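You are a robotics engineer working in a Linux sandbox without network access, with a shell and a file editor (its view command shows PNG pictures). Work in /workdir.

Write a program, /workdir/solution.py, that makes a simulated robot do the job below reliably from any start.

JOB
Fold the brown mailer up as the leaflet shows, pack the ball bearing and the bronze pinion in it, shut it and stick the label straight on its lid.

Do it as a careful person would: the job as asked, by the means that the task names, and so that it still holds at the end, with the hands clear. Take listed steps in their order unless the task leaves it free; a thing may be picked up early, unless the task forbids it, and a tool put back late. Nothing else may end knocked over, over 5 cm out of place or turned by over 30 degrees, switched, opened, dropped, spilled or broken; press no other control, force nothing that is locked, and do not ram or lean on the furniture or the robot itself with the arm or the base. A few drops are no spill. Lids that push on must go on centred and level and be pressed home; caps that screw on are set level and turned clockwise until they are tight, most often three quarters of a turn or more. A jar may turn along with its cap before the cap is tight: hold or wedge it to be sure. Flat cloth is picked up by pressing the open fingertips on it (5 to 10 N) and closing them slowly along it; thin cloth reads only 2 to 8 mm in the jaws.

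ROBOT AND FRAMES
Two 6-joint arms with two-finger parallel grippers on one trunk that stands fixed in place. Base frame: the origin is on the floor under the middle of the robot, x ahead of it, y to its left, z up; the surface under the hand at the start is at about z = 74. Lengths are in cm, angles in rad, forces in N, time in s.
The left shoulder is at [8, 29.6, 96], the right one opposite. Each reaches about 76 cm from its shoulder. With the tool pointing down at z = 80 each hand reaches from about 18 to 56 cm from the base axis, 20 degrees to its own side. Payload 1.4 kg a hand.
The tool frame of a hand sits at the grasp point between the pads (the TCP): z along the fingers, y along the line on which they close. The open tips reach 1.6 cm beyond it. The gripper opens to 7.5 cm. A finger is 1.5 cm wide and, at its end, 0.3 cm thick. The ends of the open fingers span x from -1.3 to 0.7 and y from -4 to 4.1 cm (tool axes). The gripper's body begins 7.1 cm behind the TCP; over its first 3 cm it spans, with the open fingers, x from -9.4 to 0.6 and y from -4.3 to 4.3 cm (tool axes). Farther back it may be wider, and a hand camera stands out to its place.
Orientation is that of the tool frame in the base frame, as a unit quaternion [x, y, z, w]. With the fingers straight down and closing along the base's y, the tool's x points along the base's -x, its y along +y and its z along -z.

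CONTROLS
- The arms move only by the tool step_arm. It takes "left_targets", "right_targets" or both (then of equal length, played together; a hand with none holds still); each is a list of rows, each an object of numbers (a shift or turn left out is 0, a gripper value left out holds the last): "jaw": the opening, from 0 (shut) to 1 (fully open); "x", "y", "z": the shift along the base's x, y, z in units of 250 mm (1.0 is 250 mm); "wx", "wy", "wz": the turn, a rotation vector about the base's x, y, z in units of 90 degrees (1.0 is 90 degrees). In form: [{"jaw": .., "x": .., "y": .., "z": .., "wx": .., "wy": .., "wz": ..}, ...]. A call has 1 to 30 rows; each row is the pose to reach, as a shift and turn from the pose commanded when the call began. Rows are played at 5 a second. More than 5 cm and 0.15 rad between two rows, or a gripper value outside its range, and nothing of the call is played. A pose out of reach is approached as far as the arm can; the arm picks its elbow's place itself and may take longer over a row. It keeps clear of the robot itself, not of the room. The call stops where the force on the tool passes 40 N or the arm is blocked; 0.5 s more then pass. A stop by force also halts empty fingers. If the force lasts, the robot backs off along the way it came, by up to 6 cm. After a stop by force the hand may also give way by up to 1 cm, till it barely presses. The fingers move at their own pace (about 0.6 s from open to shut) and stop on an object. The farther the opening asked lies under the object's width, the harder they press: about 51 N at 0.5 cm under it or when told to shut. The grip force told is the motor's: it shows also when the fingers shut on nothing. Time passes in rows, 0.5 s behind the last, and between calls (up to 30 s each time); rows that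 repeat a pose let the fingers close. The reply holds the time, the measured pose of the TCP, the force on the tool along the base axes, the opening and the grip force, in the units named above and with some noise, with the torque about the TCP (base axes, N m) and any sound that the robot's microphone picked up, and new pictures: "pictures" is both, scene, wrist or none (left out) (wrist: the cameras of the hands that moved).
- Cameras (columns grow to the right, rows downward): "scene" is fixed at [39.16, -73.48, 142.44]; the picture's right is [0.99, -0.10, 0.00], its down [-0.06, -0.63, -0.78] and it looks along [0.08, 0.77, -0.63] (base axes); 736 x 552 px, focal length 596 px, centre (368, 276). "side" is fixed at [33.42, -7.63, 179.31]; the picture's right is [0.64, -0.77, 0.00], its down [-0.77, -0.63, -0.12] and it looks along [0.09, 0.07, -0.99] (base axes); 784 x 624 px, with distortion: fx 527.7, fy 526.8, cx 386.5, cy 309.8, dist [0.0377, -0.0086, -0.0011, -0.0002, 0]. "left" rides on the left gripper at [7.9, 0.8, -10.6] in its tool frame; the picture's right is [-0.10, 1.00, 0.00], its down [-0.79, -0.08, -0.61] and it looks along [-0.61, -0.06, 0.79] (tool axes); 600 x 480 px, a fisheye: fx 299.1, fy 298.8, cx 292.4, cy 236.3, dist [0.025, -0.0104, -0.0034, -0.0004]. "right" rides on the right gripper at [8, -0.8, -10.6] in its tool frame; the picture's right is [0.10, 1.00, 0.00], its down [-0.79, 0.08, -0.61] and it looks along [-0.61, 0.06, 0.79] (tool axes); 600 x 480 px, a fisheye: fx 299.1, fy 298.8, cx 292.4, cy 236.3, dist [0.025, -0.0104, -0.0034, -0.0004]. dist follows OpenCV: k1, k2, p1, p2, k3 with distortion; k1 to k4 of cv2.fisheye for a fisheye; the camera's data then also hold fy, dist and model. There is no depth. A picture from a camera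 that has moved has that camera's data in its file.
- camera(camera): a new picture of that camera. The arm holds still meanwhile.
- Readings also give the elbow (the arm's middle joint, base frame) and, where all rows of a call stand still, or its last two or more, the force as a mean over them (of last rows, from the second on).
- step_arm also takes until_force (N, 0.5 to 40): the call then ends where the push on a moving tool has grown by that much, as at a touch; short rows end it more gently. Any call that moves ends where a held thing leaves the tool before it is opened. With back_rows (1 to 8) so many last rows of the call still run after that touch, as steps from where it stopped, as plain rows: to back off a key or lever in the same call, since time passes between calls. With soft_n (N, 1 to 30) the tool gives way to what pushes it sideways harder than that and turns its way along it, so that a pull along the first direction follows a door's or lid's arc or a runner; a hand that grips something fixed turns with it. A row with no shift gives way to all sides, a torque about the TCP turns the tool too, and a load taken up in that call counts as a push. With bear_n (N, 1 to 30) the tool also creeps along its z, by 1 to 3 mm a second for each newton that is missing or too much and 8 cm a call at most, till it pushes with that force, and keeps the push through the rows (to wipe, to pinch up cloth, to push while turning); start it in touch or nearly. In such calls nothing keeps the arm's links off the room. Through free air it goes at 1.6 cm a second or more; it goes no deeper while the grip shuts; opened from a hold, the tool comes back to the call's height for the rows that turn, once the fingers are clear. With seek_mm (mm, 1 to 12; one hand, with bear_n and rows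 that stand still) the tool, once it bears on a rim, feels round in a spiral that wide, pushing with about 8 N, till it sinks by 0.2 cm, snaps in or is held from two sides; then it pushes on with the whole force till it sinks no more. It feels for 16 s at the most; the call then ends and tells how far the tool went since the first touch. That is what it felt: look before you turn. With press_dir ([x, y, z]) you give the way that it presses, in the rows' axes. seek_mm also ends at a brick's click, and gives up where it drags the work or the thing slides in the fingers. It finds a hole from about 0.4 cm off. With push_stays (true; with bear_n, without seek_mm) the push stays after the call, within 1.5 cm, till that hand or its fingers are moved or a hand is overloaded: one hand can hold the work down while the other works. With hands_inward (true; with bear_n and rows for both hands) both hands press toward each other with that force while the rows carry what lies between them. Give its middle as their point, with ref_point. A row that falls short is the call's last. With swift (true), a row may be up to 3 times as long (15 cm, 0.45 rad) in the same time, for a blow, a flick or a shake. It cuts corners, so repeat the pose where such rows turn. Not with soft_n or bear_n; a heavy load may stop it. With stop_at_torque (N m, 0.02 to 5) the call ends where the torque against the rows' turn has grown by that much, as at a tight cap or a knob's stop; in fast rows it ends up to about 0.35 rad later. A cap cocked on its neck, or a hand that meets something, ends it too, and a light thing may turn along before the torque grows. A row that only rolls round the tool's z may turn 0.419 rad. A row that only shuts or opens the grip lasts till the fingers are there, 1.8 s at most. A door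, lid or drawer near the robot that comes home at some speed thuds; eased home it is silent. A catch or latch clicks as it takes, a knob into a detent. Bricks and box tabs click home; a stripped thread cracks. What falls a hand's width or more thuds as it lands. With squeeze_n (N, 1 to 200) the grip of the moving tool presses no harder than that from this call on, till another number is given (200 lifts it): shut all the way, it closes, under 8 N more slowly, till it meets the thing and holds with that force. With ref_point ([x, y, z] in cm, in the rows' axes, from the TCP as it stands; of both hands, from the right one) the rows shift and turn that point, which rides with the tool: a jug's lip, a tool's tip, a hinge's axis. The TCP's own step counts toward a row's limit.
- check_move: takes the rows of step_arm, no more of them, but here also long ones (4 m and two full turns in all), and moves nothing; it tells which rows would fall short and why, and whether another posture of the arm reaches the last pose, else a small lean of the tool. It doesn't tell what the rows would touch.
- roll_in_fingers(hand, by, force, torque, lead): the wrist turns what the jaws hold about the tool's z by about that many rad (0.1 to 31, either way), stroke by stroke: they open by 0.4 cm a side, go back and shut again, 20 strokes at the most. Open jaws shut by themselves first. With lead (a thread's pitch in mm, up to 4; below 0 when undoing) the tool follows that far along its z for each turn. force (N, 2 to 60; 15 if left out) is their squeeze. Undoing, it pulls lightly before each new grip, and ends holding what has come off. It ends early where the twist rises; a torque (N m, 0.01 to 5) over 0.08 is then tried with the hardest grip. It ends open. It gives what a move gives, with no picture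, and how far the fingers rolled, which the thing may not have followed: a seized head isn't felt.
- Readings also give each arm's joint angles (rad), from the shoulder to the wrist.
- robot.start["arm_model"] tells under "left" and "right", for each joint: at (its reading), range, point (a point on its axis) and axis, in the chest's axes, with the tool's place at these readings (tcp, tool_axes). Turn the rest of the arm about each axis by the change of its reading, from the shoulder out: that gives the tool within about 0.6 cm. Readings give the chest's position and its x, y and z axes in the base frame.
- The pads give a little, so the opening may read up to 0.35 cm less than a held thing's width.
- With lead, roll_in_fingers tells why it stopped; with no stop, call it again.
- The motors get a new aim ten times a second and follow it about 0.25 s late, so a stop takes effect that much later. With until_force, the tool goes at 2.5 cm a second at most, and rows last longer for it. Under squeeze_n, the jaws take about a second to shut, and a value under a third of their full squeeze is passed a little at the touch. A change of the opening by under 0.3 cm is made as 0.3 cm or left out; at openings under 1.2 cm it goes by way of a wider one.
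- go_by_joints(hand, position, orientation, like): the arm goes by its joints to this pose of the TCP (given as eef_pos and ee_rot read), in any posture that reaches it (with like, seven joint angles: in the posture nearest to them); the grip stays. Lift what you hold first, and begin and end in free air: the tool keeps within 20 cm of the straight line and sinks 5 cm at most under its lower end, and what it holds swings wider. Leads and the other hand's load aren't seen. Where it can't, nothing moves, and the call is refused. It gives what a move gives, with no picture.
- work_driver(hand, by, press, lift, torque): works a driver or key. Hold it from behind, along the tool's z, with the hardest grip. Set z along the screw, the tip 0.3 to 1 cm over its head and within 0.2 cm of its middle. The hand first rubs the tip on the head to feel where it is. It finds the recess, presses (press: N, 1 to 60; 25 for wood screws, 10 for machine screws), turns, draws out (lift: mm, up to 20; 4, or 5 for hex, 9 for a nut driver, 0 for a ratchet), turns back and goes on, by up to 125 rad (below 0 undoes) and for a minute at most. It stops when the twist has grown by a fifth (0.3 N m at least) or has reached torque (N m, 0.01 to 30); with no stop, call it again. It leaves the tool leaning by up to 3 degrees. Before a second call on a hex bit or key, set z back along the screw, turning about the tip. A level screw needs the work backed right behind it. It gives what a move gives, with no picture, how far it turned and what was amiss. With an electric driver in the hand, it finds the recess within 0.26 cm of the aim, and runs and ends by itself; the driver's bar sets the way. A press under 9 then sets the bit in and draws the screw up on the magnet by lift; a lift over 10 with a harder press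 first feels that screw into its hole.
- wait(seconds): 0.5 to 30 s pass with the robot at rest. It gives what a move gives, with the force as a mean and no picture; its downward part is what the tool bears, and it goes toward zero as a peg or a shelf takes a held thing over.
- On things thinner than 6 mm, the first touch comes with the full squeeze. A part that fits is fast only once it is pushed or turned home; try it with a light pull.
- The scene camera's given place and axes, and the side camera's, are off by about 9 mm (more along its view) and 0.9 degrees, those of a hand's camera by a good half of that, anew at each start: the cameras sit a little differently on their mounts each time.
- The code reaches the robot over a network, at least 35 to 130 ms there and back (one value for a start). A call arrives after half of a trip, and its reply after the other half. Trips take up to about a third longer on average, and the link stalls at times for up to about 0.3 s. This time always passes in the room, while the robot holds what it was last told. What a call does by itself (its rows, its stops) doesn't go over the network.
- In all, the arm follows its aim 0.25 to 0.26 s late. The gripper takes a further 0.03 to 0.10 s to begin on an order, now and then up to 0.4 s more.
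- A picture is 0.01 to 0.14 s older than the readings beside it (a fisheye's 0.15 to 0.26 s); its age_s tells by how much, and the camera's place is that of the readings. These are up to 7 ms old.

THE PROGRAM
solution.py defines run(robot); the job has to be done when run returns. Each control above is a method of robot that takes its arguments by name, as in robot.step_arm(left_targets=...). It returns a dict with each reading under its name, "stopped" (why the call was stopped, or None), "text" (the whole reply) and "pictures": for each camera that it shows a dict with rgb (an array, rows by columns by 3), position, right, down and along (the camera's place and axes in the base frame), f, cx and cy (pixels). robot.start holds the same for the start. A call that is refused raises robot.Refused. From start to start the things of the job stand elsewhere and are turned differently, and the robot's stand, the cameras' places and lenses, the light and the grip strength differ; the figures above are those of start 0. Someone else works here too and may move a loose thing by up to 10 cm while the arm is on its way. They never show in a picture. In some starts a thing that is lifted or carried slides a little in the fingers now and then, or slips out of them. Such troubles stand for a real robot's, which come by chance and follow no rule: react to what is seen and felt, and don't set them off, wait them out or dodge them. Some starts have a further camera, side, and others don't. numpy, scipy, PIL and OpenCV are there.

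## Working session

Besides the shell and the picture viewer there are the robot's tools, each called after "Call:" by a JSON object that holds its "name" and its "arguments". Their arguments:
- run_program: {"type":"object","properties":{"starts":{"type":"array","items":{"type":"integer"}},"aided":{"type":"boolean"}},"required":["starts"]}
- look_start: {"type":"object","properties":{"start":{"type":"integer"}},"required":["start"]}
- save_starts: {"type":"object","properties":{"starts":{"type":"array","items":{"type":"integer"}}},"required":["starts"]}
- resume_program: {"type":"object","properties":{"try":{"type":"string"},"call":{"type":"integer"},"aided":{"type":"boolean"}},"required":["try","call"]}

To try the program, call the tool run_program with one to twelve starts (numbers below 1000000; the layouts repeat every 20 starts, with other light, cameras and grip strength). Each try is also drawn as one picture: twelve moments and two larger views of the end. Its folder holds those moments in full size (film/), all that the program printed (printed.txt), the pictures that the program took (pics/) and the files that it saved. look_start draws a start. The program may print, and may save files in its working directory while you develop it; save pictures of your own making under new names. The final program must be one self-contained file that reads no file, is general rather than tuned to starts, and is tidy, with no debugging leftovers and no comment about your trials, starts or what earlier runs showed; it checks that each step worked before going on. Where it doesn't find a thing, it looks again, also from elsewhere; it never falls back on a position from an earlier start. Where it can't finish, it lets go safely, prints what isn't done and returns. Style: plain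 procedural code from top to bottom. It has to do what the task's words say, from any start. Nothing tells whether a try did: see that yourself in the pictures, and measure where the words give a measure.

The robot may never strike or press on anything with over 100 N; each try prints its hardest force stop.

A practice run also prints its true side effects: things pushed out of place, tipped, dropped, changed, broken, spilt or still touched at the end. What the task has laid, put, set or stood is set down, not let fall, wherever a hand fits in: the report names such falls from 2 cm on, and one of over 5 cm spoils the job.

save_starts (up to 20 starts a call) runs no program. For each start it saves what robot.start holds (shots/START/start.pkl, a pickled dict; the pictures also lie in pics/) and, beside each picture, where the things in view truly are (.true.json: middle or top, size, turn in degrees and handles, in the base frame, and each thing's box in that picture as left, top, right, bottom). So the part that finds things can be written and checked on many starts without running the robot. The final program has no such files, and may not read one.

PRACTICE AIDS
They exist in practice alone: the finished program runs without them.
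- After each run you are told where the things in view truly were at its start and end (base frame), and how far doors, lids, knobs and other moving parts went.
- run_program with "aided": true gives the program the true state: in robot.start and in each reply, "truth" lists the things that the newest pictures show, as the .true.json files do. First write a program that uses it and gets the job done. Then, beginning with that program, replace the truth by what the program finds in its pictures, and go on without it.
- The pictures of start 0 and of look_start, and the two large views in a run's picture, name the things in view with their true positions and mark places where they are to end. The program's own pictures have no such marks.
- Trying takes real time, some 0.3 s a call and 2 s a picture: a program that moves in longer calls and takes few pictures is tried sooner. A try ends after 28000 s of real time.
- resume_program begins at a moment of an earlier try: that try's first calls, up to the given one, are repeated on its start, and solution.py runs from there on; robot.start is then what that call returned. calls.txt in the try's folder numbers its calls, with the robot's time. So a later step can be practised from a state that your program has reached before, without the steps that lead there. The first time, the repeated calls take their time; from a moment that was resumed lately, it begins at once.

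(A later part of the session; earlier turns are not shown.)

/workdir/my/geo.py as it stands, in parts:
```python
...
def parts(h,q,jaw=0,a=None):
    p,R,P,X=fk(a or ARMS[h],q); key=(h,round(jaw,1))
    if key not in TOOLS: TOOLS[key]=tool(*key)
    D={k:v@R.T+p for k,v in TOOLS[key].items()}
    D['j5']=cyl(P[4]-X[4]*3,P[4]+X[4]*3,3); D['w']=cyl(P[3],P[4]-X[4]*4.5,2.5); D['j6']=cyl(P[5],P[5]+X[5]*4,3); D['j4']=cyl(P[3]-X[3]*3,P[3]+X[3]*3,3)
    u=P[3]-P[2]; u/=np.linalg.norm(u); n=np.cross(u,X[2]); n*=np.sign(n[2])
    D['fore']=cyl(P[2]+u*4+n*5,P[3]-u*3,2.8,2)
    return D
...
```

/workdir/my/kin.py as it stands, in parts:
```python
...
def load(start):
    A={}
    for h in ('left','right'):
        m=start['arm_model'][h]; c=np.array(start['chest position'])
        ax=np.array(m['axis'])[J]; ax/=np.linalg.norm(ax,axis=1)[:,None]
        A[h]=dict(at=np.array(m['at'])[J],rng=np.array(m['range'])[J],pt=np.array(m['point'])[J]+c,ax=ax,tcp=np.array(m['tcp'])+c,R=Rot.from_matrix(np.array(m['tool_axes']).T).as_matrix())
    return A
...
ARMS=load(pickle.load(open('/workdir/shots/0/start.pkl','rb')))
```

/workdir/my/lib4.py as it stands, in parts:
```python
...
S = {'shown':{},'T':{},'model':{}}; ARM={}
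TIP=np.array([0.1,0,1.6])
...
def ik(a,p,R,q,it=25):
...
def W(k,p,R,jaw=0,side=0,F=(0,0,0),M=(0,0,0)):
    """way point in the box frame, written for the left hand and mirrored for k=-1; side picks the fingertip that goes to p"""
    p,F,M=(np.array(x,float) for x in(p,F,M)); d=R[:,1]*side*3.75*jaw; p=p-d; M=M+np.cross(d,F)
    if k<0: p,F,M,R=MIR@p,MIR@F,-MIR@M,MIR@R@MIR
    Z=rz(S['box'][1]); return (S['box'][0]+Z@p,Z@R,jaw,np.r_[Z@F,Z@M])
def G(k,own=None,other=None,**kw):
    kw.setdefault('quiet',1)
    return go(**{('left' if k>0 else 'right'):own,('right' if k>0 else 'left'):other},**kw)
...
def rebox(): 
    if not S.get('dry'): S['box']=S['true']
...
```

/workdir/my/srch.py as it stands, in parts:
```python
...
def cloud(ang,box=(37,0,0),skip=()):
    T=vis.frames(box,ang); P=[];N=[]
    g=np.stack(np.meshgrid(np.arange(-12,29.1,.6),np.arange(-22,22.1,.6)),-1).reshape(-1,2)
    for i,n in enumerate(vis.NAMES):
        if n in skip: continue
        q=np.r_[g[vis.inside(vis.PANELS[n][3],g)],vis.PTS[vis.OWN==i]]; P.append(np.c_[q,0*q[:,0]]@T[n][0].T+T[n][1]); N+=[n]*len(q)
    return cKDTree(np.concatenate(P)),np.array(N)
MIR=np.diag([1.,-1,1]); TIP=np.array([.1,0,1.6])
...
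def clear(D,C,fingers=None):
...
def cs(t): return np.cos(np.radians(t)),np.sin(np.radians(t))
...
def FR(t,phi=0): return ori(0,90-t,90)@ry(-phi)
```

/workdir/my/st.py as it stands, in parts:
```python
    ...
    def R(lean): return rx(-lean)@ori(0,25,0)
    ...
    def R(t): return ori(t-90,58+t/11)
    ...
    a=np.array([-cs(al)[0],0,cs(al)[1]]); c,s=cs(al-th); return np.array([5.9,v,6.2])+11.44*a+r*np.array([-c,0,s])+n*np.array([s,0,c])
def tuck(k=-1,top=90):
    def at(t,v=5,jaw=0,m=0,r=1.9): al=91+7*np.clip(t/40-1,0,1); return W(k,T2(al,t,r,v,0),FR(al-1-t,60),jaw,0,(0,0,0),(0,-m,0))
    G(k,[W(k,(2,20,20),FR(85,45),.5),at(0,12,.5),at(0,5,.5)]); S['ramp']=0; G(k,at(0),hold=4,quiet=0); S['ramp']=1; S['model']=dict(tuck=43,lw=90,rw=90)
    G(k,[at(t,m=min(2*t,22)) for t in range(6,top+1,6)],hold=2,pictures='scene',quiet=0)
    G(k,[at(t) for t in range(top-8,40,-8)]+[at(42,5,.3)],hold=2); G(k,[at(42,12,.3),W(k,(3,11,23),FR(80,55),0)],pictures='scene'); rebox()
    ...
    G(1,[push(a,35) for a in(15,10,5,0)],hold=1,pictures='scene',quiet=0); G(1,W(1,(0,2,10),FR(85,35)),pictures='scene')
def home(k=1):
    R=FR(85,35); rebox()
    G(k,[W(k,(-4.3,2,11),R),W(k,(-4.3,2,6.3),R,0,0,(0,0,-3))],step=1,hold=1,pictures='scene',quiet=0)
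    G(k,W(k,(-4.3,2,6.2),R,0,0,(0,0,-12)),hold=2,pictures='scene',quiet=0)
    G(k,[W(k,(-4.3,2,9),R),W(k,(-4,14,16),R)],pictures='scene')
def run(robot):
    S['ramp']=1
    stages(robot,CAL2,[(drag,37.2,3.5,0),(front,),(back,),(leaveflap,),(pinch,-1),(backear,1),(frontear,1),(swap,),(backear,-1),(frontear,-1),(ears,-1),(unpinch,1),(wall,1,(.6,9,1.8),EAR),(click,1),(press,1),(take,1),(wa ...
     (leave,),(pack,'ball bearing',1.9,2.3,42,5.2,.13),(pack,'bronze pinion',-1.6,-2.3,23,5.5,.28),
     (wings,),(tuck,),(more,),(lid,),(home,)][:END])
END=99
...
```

```bash
cd /workdir && cat my/mk.py my/dry.py my/geo.py my/mont.py my/vis.py; ls runs | tail -8; ls start0 start0/pics
```

```text
#!/usr/bin/env python3
"""mk.py START [RUN STAGE]: builds solution.py from lib4.py + st.py (resuming before STAGE of RUN) and dry-runs it"""
import sys,glob,pickle,subprocess
res=None
if len(sys.argv)>2:
    d=glob.glob('/workdir/runs/%03d_*'%int(sys.argv[2]))[0]; n,res=pickle.load(open(d+'/marks.pkl','rb'))[int(sys.argv[3])]; print('resume',d.split('/')[-1],'call',n)
open('/workdir/solution.py','w').write('RESUME=%r\n'%res+open('/workdir/my/lib4.py').read()+open('/workdir/my/st.py').read())
o=subprocess.run(['python3','/workdir/my/dry.py',sys.argv[1]],capture_output=True,text=True,cwd='/tmp')
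print('\n'.join([l for l in o.stdout.split('\n') if '!!' in l][:14]),o.stderr[-600:])
"""dry run of solution.py against a robot that goes exactly where it is told"""
import sys,pickle,json,glob,numpy as np,importlib.util
from scipy.spatial.transform import Rotation as Rot
sys.path.insert(0,'/workdir/my'); import kin,geo,srch
CL={}; BOX=dict(F=90,B=89,lfe=90,rfe=90,lbe=90,rbe=90,lo=90,lt=90,li=90,ro=90,rt=90,ri=90)
class Fake:
    class Refused(Exception): pass
    def __init__(s,n):
        s.start=pickle.load(open(f'/workdir/shots/{n}/start.pkl','rb')); s.A=kin.load(s.start)
        s.start['truth']=[t for f in glob.glob(f'/workdir/shots/{n}/pics/*.true.json') for t in json.load(open(f))['things']]
        s.q={h:np.array(s.start[h+'_joint angles'])[kin.J] for h in s.A}; s.t=0; s.jaw={h:1 for h in s.A}
    def put(s,q,j): s.q=dict(q); s.jaw=dict(j)
    def reply(s):
        r={k:v for k,v in s.start.items() if k not in('truth','arm_model')}; r['pictures']={}
        for h in s.A: r[h+'_joint angles']=list(np.insert(s.q[h],2,0))
        return r
    def step_arm(s,**k):
        s.t+=1; hs=[h for h in s.A if h+'_targets' in k]; P0={h:kin.fk(s.A[h],s.q[h]) for h in hs}; last={h:np.zeros(6) for h in hs}; bad={}
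        for i in range(len(k[hs[0]+'_targets'])):
            for h in hs:
                row=k[h+'_targets'][i]; s.jaw[h]=row.get('jaw',s.jaw[h])
                x=np.array([row[a] for a in('x','y','z','wx','wy','wz')])*np.r_[[25]*3,[np.pi/2]*3]
                if np.linalg.norm(x[:3]-last[h][:3])>5 or (Rot.from_rotvec(x[3:])*Rot.from_rotvec(last[h][3:]).inv()).magnitude()>.15: print('!! row too long',s.t,x-last[h])
                last[h]=x; s.q[h],e=kin.ik(s.A[h],P0[h][0]+x[:3],Rot.from_rotvec(x[3:]).as_matrix()@P0[h][1],s.q[h])
                if e>.3: bad[h+' range']=(-e,i,np.degrees(s.q[h]).round())
            if i%2 and i<len(k[hs[0]+'_targets'])-1: continue
            D={h:geo.parts(h,s.q[h],s.jaw[h],s.A[h]) for h in s.A}
            for h in hs:
                x=geo.platform(D[h])
                if x[0]<2.2 and x[0]<bad.get(h+' platform',(9,))[0]: bad[h+' platform']=(round(x[0],1),i,x[1])
                for n,v in D[h].items():
                    if n[0]!='f' and v[:,2].min()<70: bad[h+' table']=(round(v[:,2].min()-74,1),i,n)
            x=geo.between(D['left'],D['right'])
            if x[0]<1.5 and x[0]<bad.get('arms',(9,))[0]: bad['arms']=(round(x[0],1),i,*x[1:])
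        for n,v in bad.items(): print('!! call',m.S['calls'],n,*v)
        return s.reply()
    def camera(s,**k): return dict(pictures={},truth=[])
    def wait(s,**k): return s.reply()
spec=importlib.util.spec_from_file_location('sol','/workdir/solution.py'); m=importlib.util.module_from_spec(spec); spec.loader.exec_module(m)
def hook(seq):
    if m.S['stage']<19: return
    key=str((m.S.get('model'),m.S['box']))
    if key not in CL: CL[key]=srch.cloud({**BOX,**m.S.get('model',{})},(*m.S['box'][0][:2],m.S['box'][1]))
    for h,rows in seq.items():
        w=(9,)
        for i,(q,_,_,j) in enumerate(rows):
            for n,v in geo.parts(h,q,j or 0,m.ARM[h]).items():
                if n in('fm','fp'): continue
                d,k=CL[key][0].query(v,distance_upper_bound=3); a=d.argmin()
                if d[a]<w[0]: w=(round(d[a],1),i,n,CL[key][1][k[a]])
        if w[0]<1.3: print('!! call',m.S['calls']+1,h,'box',*w)
m.S['hook']=hook
m.dump=lambda:None; m.S['dry']=1
m.run(Fake(int(sys.argv[1])))
"""offline clearance model of the arms"""
from kin import *
from scipy.spatial import cKDTree
def boxpts(lo,hi,s=1.0):
    g=np.stack(np.meshgrid(*[np.linspace(a,b,max(2,int(round((b-a)/s))+1)) for a,b in zip(lo,hi)]),-1).reshape(-1,3)
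    return g[((g==lo)|(g==hi)).any(1)]
def cyl(a,b,r,s=1.3):
    a=np.array(a,float);b=np.array(b,float); d=b-a; L=np.linalg.norm(d); d/=L; x=np.cross(d,[.3,.5,.81]); x/=np.linalg.norm(x); y=np.cross(d,x)
    t=np.linspace(0,2*np.pi,int(6.3*r/s)+3)[:-1]; ring=np.cos(t)[:,None]*x+np.sin(t)[:,None]*y
    return np.concatenate([a+d*k+r*ring for k in np.linspace(0,L,int(L/s)+2)]+[e+ring*r*.5 for e in(a,b)])
def finger(jaw,side):
    P=[]
    for z in np.r_[np.arange(1.6,-4.7,-.4),-4.7,-6]:
        x0=np.interp(z,[-6,-4.9,-4.5,-3.4,-1.6,.4,1.6],[-9.4,-9.4,-7.7,-5.7,-3.7,-1.7,-.45]); t=np.interp(z,[-4.7,-3.5,-2,-.5,1.6],[2.75,2.1,1.3,.6,.3])
        for x in np.linspace(x0,.65,int((.65-x0)/.6)+2):
            for y in (0,t): P.append((x,side*(3.75*jaw+y),z))
    return np.array(P)
def tool(h,jaw):
    k=1 if h=='left' else -1
    return dict(fm=finger(jaw,-1),fp=finger(jaw,1),plate=boxpts((-9.4,-4.3,-9.5),(.6,4.3,-6.5)),motor=cyl((-4.4,0,-9),(-4.4,0,-16),3),
      cam=np.r_[boxpts((7.6,.8*k-1.2,-12.9),(10,.8*k+1.2,-10.6)),np.linspace((0,0,-9),(8,.8*k,-11.7),8)])
TOOLS={}
def parts(h,q,jaw=0,a=None):
    p,R,P,X=fk(a or ARMS[h],q); key=(h,round(jaw,1))
    if key not in TOOLS: TOOLS[key]=tool(*key)
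    D={k:v@R.T+p for k,v in TOOLS[key].items()}
    D['j5']=cyl(P[4]-X[4]*3,P[4]+X[4]*3,3); D['w']=cyl(P[3],P[4]-X[4]*4.5,2.5); D['j6']=cyl(P[5],P[5]+X[5]*4,3); D['j4']=cyl(P[3]-X[3]*3,P[3]+X[3]*3,3)
    u=P[3]-P[2]; u/=np.linalg.norm(u); n=np.cross(u,X[2]); n*=np.sign(n[2])
    D['fore']=cyl(P[2]+u*4+n*5,P[3]-u*3,2.8,2)
    return D
def platform(D):
    return min((np.linalg.norm(np.maximum(np.c_[v[:,0]-15,v[:,2]-84],0),axis=1).min(),k) for k,v in D.items())
def between(A,Bb):
    names=np.concatenate([[k]*len(v) for k,v in Bb.items()]); t=cKDTree(np.concatenate(list(Bb.values()))); best=(99,'','')
    for k,v in A.items():
        d,i=t.query(v,distance_upper_bound=12); j=d.argmin()
        if d[j]<best[0]: best=(d[j],k,names[i[j]])
    return best
#!/usr/bin/env python3
"""mont.py RUN CAM [sel] [cols] [scale] [crop x0,y0,x1,y1] [gamma] -> my/a.png ; RUN = number or 'last'; CAM regex; sel python slice or list"""
import sys,glob,os,re,cv2,numpy as np
out='/workdir/my/a.png'
if os.path.exists(out): os.remove(out)
a=sys.argv[1:]+[None]*7
runs=sorted(glob.glob('/workdir/runs/*'),key=lambda p:int(os.path.basename(p).split('_')[0]))
run=runs[int(a[0].replace('last','-1'))] if a[0][0] in 'l-' else [r for r in runs if int(os.path.basename(r).split('_')[0])==int(a[0])][0]
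if a[1]=='film': fs=sorted(glob.glob(run+'/film/*.png'))
elif a[1].startswith('own'): fs=sorted(f for f in glob.glob(run+'/**/*.jpg',recursive=True) if re.search(a[1][3:],os.path.basename(f)))
else: fs=sorted(f for f in glob.glob(run+'/pics/*.png') if re.search(a[1],os.path.basename(f)))
print(run,len(fs))
if a[2] and a[2]!='-':
    fs=eval('fs[%s]'%a[2]) if ':' in a[2] else [fs[int(k)] for k in a[2].split(',')]
cols=int(a[3] or 3); sc=float(a[4] or 1); g=float(a[6] or 1)
ims=[]
for f in fs:
    im=cv2.imread(f)
    if re.search('pics/.*(left|right)',f): im=im[::-1,::-1].copy()
    if a[5] and a[5]!='-':
        x0,y0,x1,y1=map(int,a[5].split(',')); im=im[y0:y1,x0:x1]
    im=cv2.resize(im,None,fx=sc,fy=sc,interpolation=cv2.INTER_CUBIC if sc>1 else cv2.INTER_AREA)
    im=(255*(im/255.)**g).astype(np.uint8)
    cv2.putText(im,os.path.basename(f)[:-4],(4,16),0,.5,(0,255,255),1); ims.append(im)
H=max(i.shape[0] for i in ims); W=max(i.shape[1] for i in ims)
M=np.zeros((H*((len(ims)+cols-1)//cols),W*cols,3),np.uint8)
for k,im in enumerate(ims): M[k//cols*H:k//cols*H+im.shape[0],k%cols*W:k%cols*W+im.shape[1]]=im
cv2.imwrite(out,M); print(M.shape)
import cv2,numpy as np,pickle
from kin import *
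TABLE=74.0; CARD=0.28
def mirror(p): return [(u,-v) for u,v in p[::-1]]
def both(p): return p+mirror(p)
def make_panels():
    P={'base':(None,None,None,both([(-5.9,9.33),(5.9,9.33)])),
       'F':('base',(-5.9,0),(0,1),both([(-11.0,0.01),(-11.3,.8),(-12.0,1.15),(-12.0,9),(-5.9,9)])),
       'B':('base',(5.9,0),(0,-1),both([(5.9,9),(11.96,9)])),
       'LID':('B',(11.96,0),(0,-1),both([(11.96,8.23),(23.4,8.23)])),
       'tuck':('LID',(23.4,0),(0,-1),both([(23.4,7.7),(26.7,7.7),(27.8,7.4),(28.6,6.6),(28.9,5.5)]))}
    side={'fe':('F',9,[(-11.8,9),(-11.6,12),(-10.2,14.3),(-6.2,14.3),(-6.2,9)]),
          'be':('B',9,[(6.2,9),(6.2,14.3),(10.2,14.3),(11.6,12),(11.8,9)]),
          'o':('base',9.33,[(-6,9.33),(-6,15.44),(6,15.44),(6,9.33)]),
          't':('*o',15.44,[(-5.65,15.44),(-5.65,16.11),(5.65,16.11),(5.65,15.44)]),
          'i':('*t',16.11,[(-5.65,16.11),(-5.3,22.0),(5.3,22.0),(5.65,16.11)]),
          'w':('LID',8.23,[(12.3,8.23),(12.9,9.8),(14.3,11.4),(17.1,13.4),(21.1,13.4),(22.8,8.23)])}
    for s,k in (('l',1),('r',-1)):
        for n,(par,v,poly) in side.items():
            P[s+n]=(par.replace('*',s),(0,k*v),(k,0),poly if k>0 else mirror(poly))
    return P
PANELS=make_panels(); NAMES=list(PANELS)
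def frames(box,ang):
    """panel -> (R,t) taking flat coords (mid-plane z=0) to the world"""
    T={'base':(rz(box[2]),np.array([box[0],box[1],TABLE+CARD/2]))}
    for n,(par,pt,ax,_) in PANELS.items():
        if par:
            R,t=T[par]; H=rot((*ax,0),np.radians(ang.get(n,0))); p=np.array([*pt,0.])
            T[n]=(R@H,t+R@(p-H@p))
    return T
def camera(pic):
    c=dict(pic); c['R']=Rot.from_matrix(np.array([pic['right'],pic['down'],pic['along']]).T).as_matrix(); c['p']=np.array(pic['position'],float); return c
def project(c,P):
    d=(P-c['p'])@c['R']; x,y,z=d[...,0],d[...,1],d[...,2]
    if c.get('model')=='fisheye':
        r=np.maximum(np.hypot(x,y),1e-9); t=np.arctan2(r,z); k=c['dist']; s=t*(1+k[0]*t**2+k[1]*t**4+k[2]*t**6+k[3]*t**8)/r; s=np.where(t<1.25,s,1e3); x=x*s;y=y*s
    else:
        x=x/z;y=y/z
        if 'dist' in c:
            k=c['dist']; r2=x*x+y*y; s=1+k[0]*r2+k[1]*r2*r2+k[4]*r2**3
            x,y=x*s+2*k[2]*x*y+k[3]*(r2+2*x*x),y*s+k[2]*(r2+2*y*y)+2*k[3]*x*y
    return np.stack([c['cx']+c['f']*x,c['cy']+c.get('fy',c['f'])*y],-1)
def inside(poly,q):
    a=np.array(poly); b=np.roll(a,-1,0); x=q[...,0,None]; y=q[...,1,None]
    return (((a[:,1]>y)!=(b[:,1]>y))&(x<a[:,0]+(y-a[:,1])*(b[:,0]-a[:,0])/(b[:,1]-a[:,1]+1e-12))).sum(-1)%2==1
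def outline(step=0.5):
    pts=[];nrm=[];own=[];seg=[]
    for n,(_,_,_,poly) in PANELS.items():
        a=np.array(poly,float)
        for k,(p,q) in enumerate(zip(a,np.roll(a,-1,0))):
            L=np.linalg.norm(q-p); m=int(round(L/step))
            for i in range(m): pts.append(p+(q-p)*(i+.5)/m); nrm.append(np.array([-(q-p)[1],(q-p)[0]])/L); own.append(NAMES.index(n)); seg.append(k)
    return np.array(pts),np.array(nrm),np.array(own),np.array(seg)
PTS,NRM,OWN,SEG=outline()
FREE=~np.any([inside(p[3],PTS+NRM*d) for p in PANELS.values() for d in (.05,.5)],0)
def sample(im,q): 
    q=np.asarray(q,'f4'); return cv2.remap(im,q.reshape(len(q),-1,2),None,cv2.INTER_LINEAR).reshape(q.shape[:-1]+im.shape[2:])
def fit_flat(pic,box,verbose=False,reach=(30,20,12,8,5,3,3,2,2),c=None):
    c=c or camera(pic); im=cv2.GaussianBlur(pic['rgb'].astype('f4'),(0,0),.8)
    rg=(im[...,0]-im[...,1])/(im[...,0]+im[...,1]+20); gb=(im[...,1]-im[...,2])/(im[...,1]+im[...,2]+20)
    R,t=frames(box,{})['base']; k=np.where(FREE)[0]
    P=np.c_[PTS[k],np.full(len(k),CARD/2)]@R.T+t; N=np.c_[NRM[k],np.zeros(len(k))]@R.T; D=np.cross(N,[0,0,1])
    for r in reach:
        q=project(c,P); d=project(c,P+.01*D)-q; n=np.c_[-d[:,1],d[:,0]]; n/=np.linalg.norm(n,axis=1)[:,None]+1e-12
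        n*=np.sign(((project(c,P+.01*N)-q)*n).sum(1))[:,None]
        s=np.arange(-r-6,r+6.1,.5); Q=q[:,None]+s[:,None]*n[:,None]
        red=np.log(sample(im[...,0].copy(),Q)+15); h=sample(rg,Q); lum=sample(im[...,1].copy(),Q)
        g=(red[:,10:-14]-red[:,14:-10]); ok=(h[:,6:-18]>.02)&(np.minimum(h[:,24:],h[:,20:-4])<-.03)&(lum[:,6:-18]>70)
        sc=np.where(ok,g,0)*np.exp(-.5*(s[12:-12]/r)**2); j=sc.argmax(1); i=np.arange(len(j)); good=(sc[i,j]>.08)&(j>0)&(j<g.shape[1]-1)
        j=np.clip(j,1,g.shape[1]-2); den=g[i,j-1]-2*g[i,j]+g[i,j+1]; e=s[12:-12][j]+np.clip(.25*(g[i,j-1]-g[i,j+1])/np.minimum(den,-1e-6),-.5,.5)
        G=np.stack([((project(c,P+.01*a)-q)*n).sum(1)/.01 for a in np.eye(3)],1)
        Jm=-np.c_[G,np.cross(P-c['p'],G)]; x=np.zeros(6)
        for _ in range(6):
            res=e-Jm@x; w=good/(1+(res/max(r/5,.5))**2)
            x=np.linalg.solve((Jm.T*w)@Jm+np.diag([3,3,3,300,300,300.])*r/5,(Jm.T*w)@e)
        c['p']=c['p']+x[:3]; c['R']=Rot.from_rotvec(x[3:]).as_matrix()@c['R']
    res=e-Jm@x; good&=np.abs(res)<4
    return c,dict(n=good.sum(),rms=np.median(np.abs(res[good])) if good.any() else 9,k=k[good],cm=(res/((G*N).sum(1)))[good],q=(q+e[:,None]*n)[good],w=((G*N).sum(1))[good])
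def draw(pic,c,box,ang={},col=(255,0,0),sc=1):
    o=cv2.resize(pic['rgb'][...,::-1].copy(),None,fx=sc,fy=sc,interpolation=cv2.INTER_CUBIC); T=frames(box,ang)
    for i,n in enumerate(NAMES):
        for q in project(c,np.c_[PTS[OWN==i],np.full((OWN==i).sum(),CARD/2)]@T[n][0].T+T[n][1]):
            if abs(q).max()<2000: cv2.circle(o,tuple(np.round(((q+.5)*sc-.5)*16).astype(int)),12,col,-1,cv2.LINE_AA,4)
    return o
044_start2
045_start2
046_start2
047_start2
048_start2
049_start2
050_start2
051_start2
start0:
pics

start0/pics:
000_left.json
000_left.png
000_right.json
000_right.png
000_scene.json
000_scene.png
000_side.json
000_side.png
```

View /workdir/start0/pics/000_scene.png

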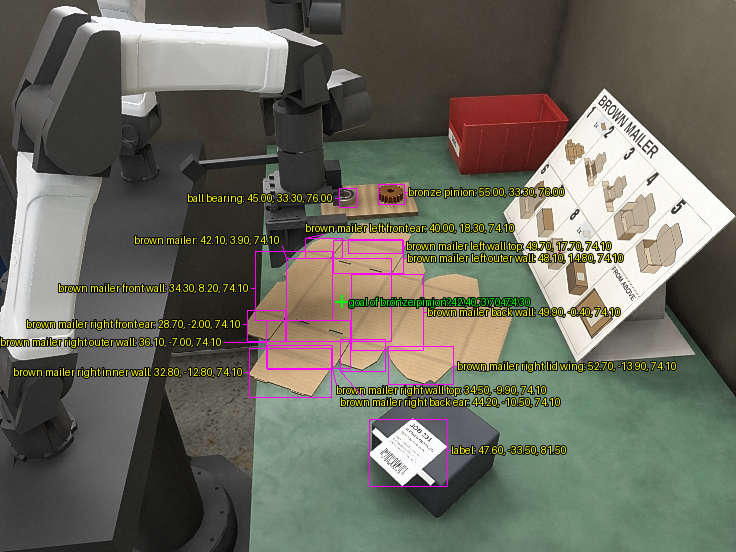

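```bash
cd /workdir && python3 -c "
import json
d=json.load(open('shots/2/pics/000_scene.true.json'))
for t in d['things']:
    if 'lid' in t['name'] or 'tuck' in t['name'] or t['name'] in('brown mailer','label'): print(t)
print({k:v for k,v in d.items() if k!='things'})
"; cat my/t17.py my/srch.py my/kin.py | head -130
```

```text
{'name': 'brown mailer', 'centre': [43.0, -0.7, 74.1], 'size': [18.6, 11.8, 0.3], 'yaw': -83.0, 'tilt': 0, 'foot_top_z': [74.0, 74.3], 'box': [304, 303, 397, 387]}
{'name': 'label', 'centre': [47.3, -33.3, 81.5], 'size': [5.7, 7.6, 0.0], 'yaw': -70.0, 'tilt': 0, 'foot_top_z': [81.5, 81.6], 'box': [351, 451, 439, 515]}
{'time_s': 0.0}
from t15 import *
import t15
def LL(s,v,n=0): return L(s,v,n,89)
for h,o in(('right','left'),('left','right')):
  O=place(o,(-6.1,1,3),FR(87,38))[2]
  for tk in (0,52):
    for tilt,roll,s0 in ((45,-180,4.5),(52,-180,4.5),(45,-180,6),(57,0,4.2),(68,0,4.2)):
        out=[]
        for t in (0,45,90,135,172):
            cc,ss=cs(t); r=np.interp(t,[90,150],[3.4,3]); n=r*ss-.4*cc
            q,e,D=place(h,LL(s0,8.23+r*cc+.4*ss,n),ry(1)@ori(-90,tilt,roll),max(0,n+.7)/7.5,-1 if roll==0 else 1)
            c=clear(D,C(B=89,tuck=tk,**{h[0]+'w':t})); x=between(D,O)
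            fd=min(np.linalg.norm(np.maximum(np.c_[41-v[:,0],v[:,1]+19,v[:,2]-81.7],0),axis=1).min() for v in D.values())
            out.append(f"{'IK!'*int(e>.1)}{c[0]:.1f}{c[1] if c[0]<1.5 else ''}/{x[0]:.0f}/{fd:.0f}")
        print(h,tk,tilt,roll,s0,np.degrees(q).round().astype(int),*out)
from geo import *
import vis
def cloud(ang,box=(37,0,0),skip=()):
    T=vis.frames(box,ang); P=[];N=[]
    g=np.stack(np.meshgrid(np.arange(-12,29.1,.6),np.arange(-22,22.1,.6)),-1).reshape(-1,2)
    for i,n in enumerate(vis.NAMES):
        if n in skip: continue
        q=np.r_[g[vis.inside(vis.PANELS[n][3],g)],vis.PTS[vis.OWN==i]]; P.append(np.c_[q,0*q[:,0]]@T[n][0].T+T[n][1]); N+=[n]*len(q)
    return cKDTree(np.concatenate(P)),np.array(N)
MIR=np.diag([1.,-1,1]); TIP=np.array([.1,0,1.6])
def place(h,p,R,jaw=0,side=0,x0=37):
    p=np.array(p,float)-R[:,1]*side*3.75*jaw
    if h=='right': p,R=MIR@p,MIR@R@MIR
    p=p+[x0,0,74]; a=ARMS[h]; q0=a['at'].copy(); q0[0]=.7 if h=='left' else -.7; q0[5]=0; q0[4]=1.57
    q,e=ik(a,p-R@TIP,R,q0)
    return q,e,parts(h,q,jaw,a)
def clear(D,C,fingers=None):
    out=[]
    for k,v in D.items():
        if k in('fm','fp'):
            if fingers is None: continue
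            v=v[np.linalg.norm(v-v[:6].mean(0),axis=1)>fingers]
        d,i=C[0].query(v,distance_upper_bound=8); j=d.argmin(); out.append((min(d[j],8),k+'-'+(C[1][i[j]] if d[j]<8 else '')))
        if k not in('fm','fp'): out.append((np.where(v[:,0]>27,v[:,2]-74,9).min(),k+'-table'))
    x=platform(D); out.append((x[0]-1.5,x[1]+'-platform'))
    return min(out)
def rate(R,steps,fingers=None):
    """steps: (p,jaw,side,cloud,other parts or None), for the left hand"""
    w=(9,'')
    for p,jaw,side,C,O in steps:
        q,e,D=place('left',p,R,jaw,side); m=np.degrees(np.abs(q-ARMS['left']['rng'].T).min())
        if e>.1: return (-1,'reach')
        w=min(w,clear(D,C,fingers),(m/4,'joint'))
        if O is not None: x=between(D,O); w=min(w,(x[0]-.5,x[1]+'-other '+x[2]))
        if w[0]<.5: break
    return w
def search(steps,az,tilt,roll,n=6,fingers=None,ok=lambda R:True):
    res=sorted(((rate(ori(a,t,r),steps,fingers),a,t,r) for a in az for t in tilt for r in roll if ok(ori(a,t,r))),reverse=True)
    for w,*o in res[:n]: print(o,round(w[0],1),w[1])
def cs(t): return np.cos(np.radians(t)),np.sin(np.radians(t))
def show(steps,fingers=None,h='left'):
    """steps: (tag,p,R,jaw,side,cloud,other)"""
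    for tag,p,R,jaw,side,C,O in steps:
        q,e,D=place(h,p,R,jaw,side); c=clear(D,C,fingers); x=between(D,O) if O is not None else (9,'','')
        print(tag,np.round(p,1),'IK!'*int(e>.1),np.degrees(q).round().astype(int),round(c[0],1),c[1],'|',round(x[0],1),*x[1:])
def best(p,jaw,side,C,O,az,tilt,roll,n=5,fingers=2):
    res=sorted(((rate(ori(a,t,r),[(p,jaw,side,C,O)],fingers),a,t,r) for a in az for t in tilt for r in roll),reverse=True)
    print(*[f'{o} {w[0]:.1f} {w[1]};' for w,*o in res[:n]])
def feeder(D,v0=19,u0=2):
    return min((np.linalg.norm(np.maximum(np.c_[37+u0-v[:,0],v0-v[:,1],v[:,2]-81.7],0),axis=1).min(),k+'-feeder') for k,v in D.items())
def score(p,R,jaw,side,C,O,fingers,fd):
    q,e,D=place('left',p,R,jaw,side)
    if e>.1: return (-1,'reach')
    w=min(clear(D,C,fingers),(np.degrees(np.abs(q-ARMS['left']['rng'].T).min())/5,'joint'))
    if fd: w=min(w,feeder(D,26,3),feeder(D,21.5,14))
    if O is not None and w[0]>.4: x=between(D,O); w=min(w,(x[0]-.7,x[1]+'-other '+x[2]))
    return w
def plan(steps,grid,fingers=2,fd=True,smooth=1/60,cap=1.6,make=lambda o:ori(*o)):
    """steps: (tag,p,jaw,side,cloud,other); best chain of orientations"""
    import multiprocessing as mp
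    global job
    Rs=[make(o) for o in grid]
    def job(i): return [score(s[1],R,*s[2:],fingers,fd) for s in [steps[i]] for R in Rs]
    job.__qualname__='job'
    with mp.Pool(2) as P: sc=P.map(job,range(len(steps)),1)
    Q=Rot.from_matrix(Rs).as_quat(); d=np.degrees(2*np.arccos(np.clip(np.abs(Q@Q.T),0,1)))
    cost=[np.array([(cap-min(w[0],cap))**2+5*(w[0]<.5) for w in s]) for s in sc]; c=cost[0]; back=[]
    for k in cost[1:]: T=c[:,None]+(d*smooth)**2; back.append(T.argmin(0)); c=T.min(0)+k
    j=[c.argmin()]
    for b in back[::-1]: j.append(b[j[-1]])
    for s,w,i in zip(steps,sc,j[::-1]): print(s[0],np.round(s[1],1),grid[i],round(w[i][0],1),w[i][1])
import itertools
def grid(*a): return list(itertools.product(*a))
def FR(t,phi=0): return ori(0,90-t,90)@ry(-phi)
import numpy as np, pickle
from scipy.spatial.transform import Rotation as Rot
np.set_printoptions(precision=2, suppress=True, linewidth=200)
DOWN = np.diag([-1.0, 1.0, -1.0])
def rot(a, t):
    K = np.array([[0,-a[2],a[1]],[a[2],0,-a[0]],[-a[1],a[0],0]])
    return np.eye(3)+np.sin(t)*K+(1-np.cos(t))*K@K
def rz(d): return rot((0,0,1),np.radians(d))
def ry(d): return rot((0,1,0),np.radians(d))
def rx(d): return rot((1,0,0),np.radians(d))
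def ori(az, tilt, roll=0): return rz(az)@ry(-tilt)@DOWN@rz(roll)
J=[0,1,3,4,5,6]
def load(start):
    A={}
    for h in ('left','right'):
        m=start['arm_model'][h]; c=np.array(start['chest position'])
        ax=np.array(m['axis'])[J]; ax/=np.linalg.norm(ax,axis=1)[:,None]
        A[h]=dict(at=np.array(m['at'])[J],rng=np.array(m['range'])[J],pt=np.array(m['point'])[J]+c,ax=ax,tcp=np.array(m['tcp'])+c,R=Rot.from_matrix(np.array(m['tool_axes']).T).as_matrix())
    return A
def fk(a,q):
    R=np.eye(3); t=np.zeros(3); P=[];X=[]
    for i in range(6):
        P.append(R@a['pt'][i]+t); X.append(R@a['ax'][i])
        Ri=rot(a['ax'][i],q[i]-a['at'][i]); t=t+R@(a['pt'][i]-Ri@a['pt'][i]); R=R@Ri
    return R@a['tcp']+t, R@a['R'], np.array(P), np.array(X)
def ik(a,p,R,q0=None,it=60):
    q=a['at'].copy() if q0 is None else np.array(q0,float)
    for _ in range(it):
        pp,RR,P,X=fk(a,q)
        e=np.r_[p-pp,20*Rot.from_matrix(R@RR.T).as_rotvec()]
        if np.linalg.norm(e)<1e-2: break
        Jm=np.vstack([np.cross(X,pp-P).T,20*X.T])
        d=np.linalg.solve(Jm.T@Jm+1.0*np.eye(6),Jm.T@e); d*=min(1,.4/np.abs(d).max())
        q=np.clip(q+d,a['rng'][:,0],a['rng'][:,1])
    return q,np.linalg.norm(e)
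ARMS=load(pickle.load(open('/workdir/shots/0/start.pkl','rb')))
```

```bash
cd /workdir/my && cat > t19.py <<'E'
from srch import *
BOX=dict(F=90,B=89,lfe=90,rfe=90,lbe=90,rbe=90,lo=90,lt=90,li=90,ro=90,rt=90,ri=90,lw=93,rw=93)
def T2(al,th,r,v,n=.3):
    a=np.array([-cs(al)[0],0,cs(al)[1]]); c,s=cs(al-th); return np.array([5.9,v,6.2])+11.44*a+r*np.array([-c,0,s])+n*np.array([s,0,c])
X,Y=42,3.5
def pl(h,p,R,jaw=0,side=0):
    p=np.array(p,float)-R[:,1]*side*3.75*jaw
    if h=='right': p,R=MIR@p,MIR@R@MIR
    p=p+[X,Y,74]; a=ARMS[h]; q0=a['at'].copy(); q0[0]=.7 if h=='left' else -.7; q0[5]=0; q0[4]=1.57
    q,e=ik(a,p-R@TIP,R,q0); return q,e,parts(h,q,jaw,a)
if __name__=='__main__':
  for h in('right','left'):
   for al,th in((91,0),(120,40),(120,90),(135,110),(135,125),(150,125),(150,140),(165,140),(165,150)):
    C=cloud({**BOX,'LID':91-al,'tuck':th},(X,Y,0)); out=[]
    for phi in(0,15,30,45):
        q,e,D=pl(h,T2(al,th,2,0,0),FR(al-th,phi)); c=clear(D,C,99)
        m=np.degrees(np.abs(q-ARMS[h]['rng'].T).min(0))
        out.append(f"{phi}: {'IK!'*int(e>.1)} j{m.argmin()+1}:{m.min():.0f} {c[0]:.1f} {c[1] if c[0]<3 else ''} |")
    print(h,al,th,*out)
E
python3 t19.py
```

```text
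Traceback (most recent call last):
  File "/workdir/my/t19.py", line 16, in <module>
    q,e,D=pl(h,T2(al,th,2,0,0),FR(al-th,phi)); c=clear(D,C,99)
                                                 ~~~~~^^^^^^^^
  File "/workdir/my/srch.py", line 23, in clear
    d,i=C[0].query(v,distance_upper_bound=8); j=d.argmin(); out.append((min(d[j],8),k+'-'+(C[1][i[j]] if d[j]<8 else '')))
                                                ~~~~~~~~^^
ValueError: attempt to get argmin of an empty sequence
```

```bash
cd /workdir/my && sed -i 's/c=clear(D,C,99)/c=clear(D,C)/' t19.py && python3 t19.py
```

```text
right 91 0 0: IK! j4:0 2.8 plate-tuck | 15: IK! j4:9 3.0  | 30: IK! j4:3 3.2  | 45:  j4:34 2.0 plate-tuck |
right 120 40 0: IK! j4:11 3.5  | 15: IK! j4:13 3.4  | 30:  j4:16 3.3  | 45:  j4:44 2.0 plate-tuck |
right 120 90 0:  j5:45 4.7  | 15:  j6:53 4.3  | 30:  j6:48 3.4  | 45:  j6:46 2.1 plate-tuck |
right 135 110 0:  j5:44 3.3  | 15:  j6:48 4.3  | 30:  j6:44 3.4  | 45:  j6:42 1.7 plate-rw |
right 135 125 0:  j5:37 2.4 plate-lw | 15:  j4:33 4.3  | 30:  j4:25 3.4  | 45:  j4:20 1.2 plate-rw |
right 150 125 0:  j5:45 2.4 plate-lw | 15:  j6:47 4.3  | 30:  j6:44 3.4  | 45:  j4:41 1.1 plate-rw |
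right 150 140 0:  j5:39 1.3 plate-lw | 15:  j4:32 3.0  | 30:  j4:23 2.4 plate-LID | 45:  j4:19 0.6 plate-rw |
right 165 140 0:  j5:46 1.2 plate-lw | 15:  j6:47 3.0 plate-LID | 30:  j6:44 2.4 plate-LID | 45:  j4:38 0.6 plate-rw |
right 165 150 0:  j5:42 0.5 plate-lw | 15:  j4:39 1.2 plate-LID | 30:  j4:29 0.7 plate-LID | 45:  j4:24 0.2 plate-rw |
left 91 0 0: IK! j4:0 3.3  | 15: IK! j4:0 4.1  | 30:  j4:15 3.3  | 45:  j4:32 2.0 plate-tuck |
left 120 40 0: IK! j4:0 3.9  | 15: IK! j4:4 4.2  | 30:  j4:29 3.3  | 45:  j4:43 2.0 plate-tuck |
left 120 90 0:  j5:50 4.7  | 15:  j6:49 4.3  | 30:  j6:45 3.4  | 45:  j6:42 2.1 plate-tuck |
left 135 110 0:  j5:49 3.3  | 15:  j6:45 4.3  | 30:  j6:42 3.4  | 45:  j4:39 1.7 plate-lw |
left 135 125 0:  j4:34 2.4 plate-rw | 15:  j4:24 4.3  | 30:  j4:17 3.4  | 45:  j4:14 1.2 plate-lw |
left 150 125 0:  j6:49 2.4 plate-rw | 15:  j6:44 4.3  | 30:  j6:41 3.4  | 45:  j4:37 1.1 plate-lw |
left 150 140 0:  j4:33 1.3 plate-rw | 15:  j4:22 3.0 plate-LID | 30:  j4:16 2.4 plate-LID | 45:  j4:12 0.6 plate-lw |
left 165 140 0:  j6:49 1.2 plate-rw | 15:  j6:44 3.0 plate-LID | 30:  j4:39 2.4 plate-LID | 45:  j4:34 0.6 plate-lw |
left 165 150 0:  j4:41 0.5 plate-rw | 15:  j4:29 1.2 plate-LID | 30:  j4:22 0.7 plate-LID | 45:  j4:18 0.2 plate-lw |
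```

```bash
cd /workdir/my && cp st.py st_051.py && python3 - <<'E'
s=open('st.py').read()
a=s.index('def tuck('); b=s.index('def home(')
new='''def tuck(k=-1,lean=150,top=142):
    def at(al,t,jaw=0,f=0,r=2): c,s=cs(al); return W(k,T2(al,t,r,0,0),FR(al-t,40),jaw,0,f*np.array([s,0,c])*3.2,(0,-20*f,0))
    H=FR(65,52); S['model']=dict(lw=90,rw=90)
    G(k,[W(k,(2,16,24),FR(80,45),.5),at(91,0,.5,0,7.5),at(91,0,.5)],[W(-k,(-3,14,12),H),W(-k,(-2.5,7.3,8),H),W(-k,(-2.5,7.3,5.9),H)])
    S['ramp']=0; G(k,at(91,0),W(-k,(-2.5,7.3,5.9),H,0,0,(0,0,-15)),hold=4,quiet=0); S['ramp']=1; S['model']=dict(tuck=60,LID=-30,lw=90,rw=90)
    G(k,[at(91+(lean-91)*x,top*x,0,min(1,x*8)) for x in np.linspace(.05,.5,10)],hold=1,pictures='scene',quiet=0); S['model']=dict(tuck=120,LID=-50,lw=90,rw=90)
    G(k,[at(91+(lean-91)*x,top*x,0,1) for x in np.linspace(.55,1,10)],hold=2,pictures='scene',quiet=0); S['model']=dict(tuck=90,LID=-10,lw=90,rw=90)
    G(k,[at(lean+(85-lean)*x,top+(75-top)*x,0,1-x*1.3) for x in np.linspace(.1,1,10)],hold=1,pictures='scene',quiet=0)
    G(k,at(88,74,.35),hold=2); G(k,[at(88,74,.35,0,7),W(k,(-4,16,20),FR(50,45),0)],[W(-k,(-2.5,7.3,5.9),H),W(-k,(-3,12,10),H)],pictures='scene'); rebox()
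def vee(al,th,gap=0,F=(0,0,0),rel=32,b=3.7,v=3):
    """front fingertip on the tuck, rear fingertip gap behind the lid"""
    t=al+rel; p=T2(al,th,b,v,.14); e=np.array([cs(t)[1],0,cs(t)[0]]); n=np.array([cs(al)[1],0,cs(al)[0]]); w=(.14+gap-(p-T2(al,0,0,v,0))@n)/(e@n)
    R=FR(t,np.interp(t,[60,120],[35,58])); return W(1,p+e*w/2-.45*R[:,0]*0,R,min(1,w/7.5),0,F)
def lid(al0=88,th=124):
    S['model']=dict(tuck=90,lw=90,rw=90)
    def N(t): c,s=cs(al0-t); return -np.array([s,0,c])*np.interp(t,[72,142],[0,19])/3.7
    G(1,[W(1,(0,16,22),FR(100,58),.8),vee(al0,35,2),vee(al0,60,1.5)],pictures='scene')
    G(1,[vee(al0,t,np.interp(t,[75,th],[1.3,0]),N(t)*np.interp(t,[100,th],[1,.3])) for t in range(70,th+1,6)],hold=2,pictures='scene',quiet=0)
    def push(al): c,s=cs(al); return -np.array([s,0,c])*np.interp(al,[70,88],[1.75,0])+np.array([c,0,-s])*np.interp(al,[40,80],[.5,2])
    for A in (range(84,54,-4),range(52,17,-4)):
        S['model']['LID']=90-A[-1]; G(1,[vee(a,th,0,push(a)) for a in A],hold=1,pictures='scene',quiet=0)
    def rear(al,jaw,n,t=75): return W(1,T2(al,0,-3.3,3,.14),FR(t,35),jaw,BACK,(0,0,-n))
    G(1,rear(17,.9,2.5,60),hold=1,pictures='scene',quiet=0)
    G(1,[rear(a,.9,4,65) for a in(12,8,4,0)],hold=1,pictures='scene',quiet=0); G(1,rear(0,.9,15,65),hold=2,pictures='scene',quiet=0)
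    G(1,[rear(10,.9,0,65),W(1,(0,12,16),FR(70,35))],pictures='scene')
BACK=1
'''
s=s[:a]+new+s[b:]
s=s.replace('(more,),(lid,),(home,)]','(lid,)]')
open('st.py','w').write(s)
E
python3 -c "
from srch import *
print(FR(90,0)); print(FR(65,35))"; python3 mk.py 2 48 23
```

```text
[[-0.  1.  0.]
 [ 1.  0.  0.]
 [ 0.  0. -1.]]
[[ 0.24  0.91  0.35]
 [ 0.82  0.   -0.57]
 [-0.52  0.42 -0.74]]
resume 048_start2 call 135
!! call 139 right box 0.7 11 cam rw
!! call 140 right box 0.1 3 plate tuck
!! IK left [ 5.5   3.   19.45] 1.1 [ 12.  55.  45.  85.  28. -64.] 
```

```bash
cd /workdir/my && cat > t20.py <<'E'
from t19 import *
for al,th in((91,0),(120,71),(150,142),(85,75)):
    C=cloud({**BOX,'LID':91-al,'tuck':th},(X,Y,0)); out=[]
    for phi,v in((38,-1),(40,-1.5),(35,0)):
        q,e,D=pl('right',T2(al,th,2,v,0),FR(al-th,phi)); c=clear(D,C); m=np.degrees(np.abs(q-ARMS['left']['rng'].T).min(0))
        out.append(f"{phi}: {'IK!'*int(e>.1)} j{m.argmin()+1}:{m.min():.0f} {c[0]:.1f} {c[1] if c[0]<3 else ''} |")
    print(al,th,*out)
for t,z in((120,21),(120,17),(110,21),(110,17),(100,16),(80,13),(60,10)):
    out=[]
    for phi in(35,45,55,60,65,70):
        q,e,D=pl('left',(4 if t>90 else -3,3,z),FR(t,phi),.5); m=np.degrees(np.abs(q-ARMS['left']['rng'].T).min(0)); out.append(f"{phi}: {'IK!'*int(e>.1)} j{m.argmin()+1}:{m.min():.0f} |")
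    print(t,z,*out)
E
python3 t20.py
```

```text
91 0 38:  j4:21 2.6 plate-tuck | 40:  j4:25 2.4 plate-tuck | 35:  j4:17 2.9 plate-tuck |
120 71 38:  j6:56 2.7 plate-tuck | 40:  j6:56 2.5 plate-tuck | 35:  j6:56 3.0 plate-tuck |
150 142 38:  j4:19 1.5 cam-rw | 40:  j4:19 1.1 cam-rw | 35:  j4:18 1.8 plate-LID |
85 75 38:  j4:19 2.7 plate-tuck | 40:  j4:19 2.5 plate-tuck | 35:  j4:20 3.0 plate-tuck |
120 21 35: IK! j4:3 | 45: IK! j4:0 | 55: IK! j4:0 | 60: IK! j4:0 | 65:  j4:7 | 70:  j5:15 |
120 17 35: IK! j4:1 | 45: IK! j4:0 | 55:  j4:0 | 60:  j4:8 | 65:  j4:16 | 70:  j5:15 |
110 21 35: IK! j4:0 | 45: IK! j4:0 | 55:  j4:10 | 60:  j4:16 | 65:  j5:22 | 70:  j5:17 |
110 17 35: IK! j4:0 | 45:  j4:7 | 55:  j4:19 | 60:  j4:25 | 65:  j5:22 | 70:  j5:17 |
100 16 35:  j4:18 | 45:  j4:27 | 55:  j5:33 | 60:  j5:28 | 65:  j5:24 | 70:  j5:19 |
80 13 35:  j3:60 | 45:  j5:52 | 55:  j5:41 | 60:  j5:35 | 65:  j5:30 | 70:  j5:24 |
60 10 35:  j3:37 | 45:  j3:32 | 55:  j3:30 | 60:  j3:29 | 65:  j3:29 | 70:  j3:29 |
```

```bash
cd /workdir/my && python3 - <<'E'
s=open('st.py').read()
s=s.replace("T2(al,t,r,0,0),FR(al-t,40)","T2(al,t,r,0,0),FR(al-t,36)").replace("rel=32","rel=22").replace("np.interp(t,[60,120],[35,58])); return W(1,p+e*w/2-.45*R[:,0]*0","np.interp(t,[60,110],[35,58])); return W(1,p+e*w/2")
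s=s.replace("G(1,[W(1,(0,16,22),FR(100,58),.8),vee(al0,35,2),vee(al0,60,1.5)],pictures='scene')","G(1,[W(1,(-2,16,21),FR(90,55),.7),vee(al0,45,2),vee(al0,60,1.5)],pictures='scene')")
s=s.replace("S['model']=dict(tuck=120,LID=-50,lw=90,rw=90)","S['model']=dict(tuck=142,LID=-59,lw=90,rw=90)").replace("S['model']=dict(tuck=90,LID=-10,lw=90,rw=90)","S['model']=dict(tuck=142,LID=-59,lw=90,rw=90)")
open('st.py','w').write(s)
E
python3 mk.py 2 48 23
```

```text
resume 048_start2 call 135
!! IK right [ 6.23  0.   25.14] 1.5 [ 33.  55.  21.  83.  59. -52.] 
```

```bash
cd /workdir/my && python3 - <<'E'
s=open('st.py').read()
s=s.replace("at(91,0,.5,0,7.5),at(91,0,.5)]","W(k,T2(91,0,4,11,0),FR(91,50),.5),W(k,T2(91,0,2.5,4,0),FR(91,45),.5),at(91,0,.5)]")
open('st.py','w').write(s)
E
python3 mk.py 2 48 23
```

```text
resume 048_start2 call 135
 
```

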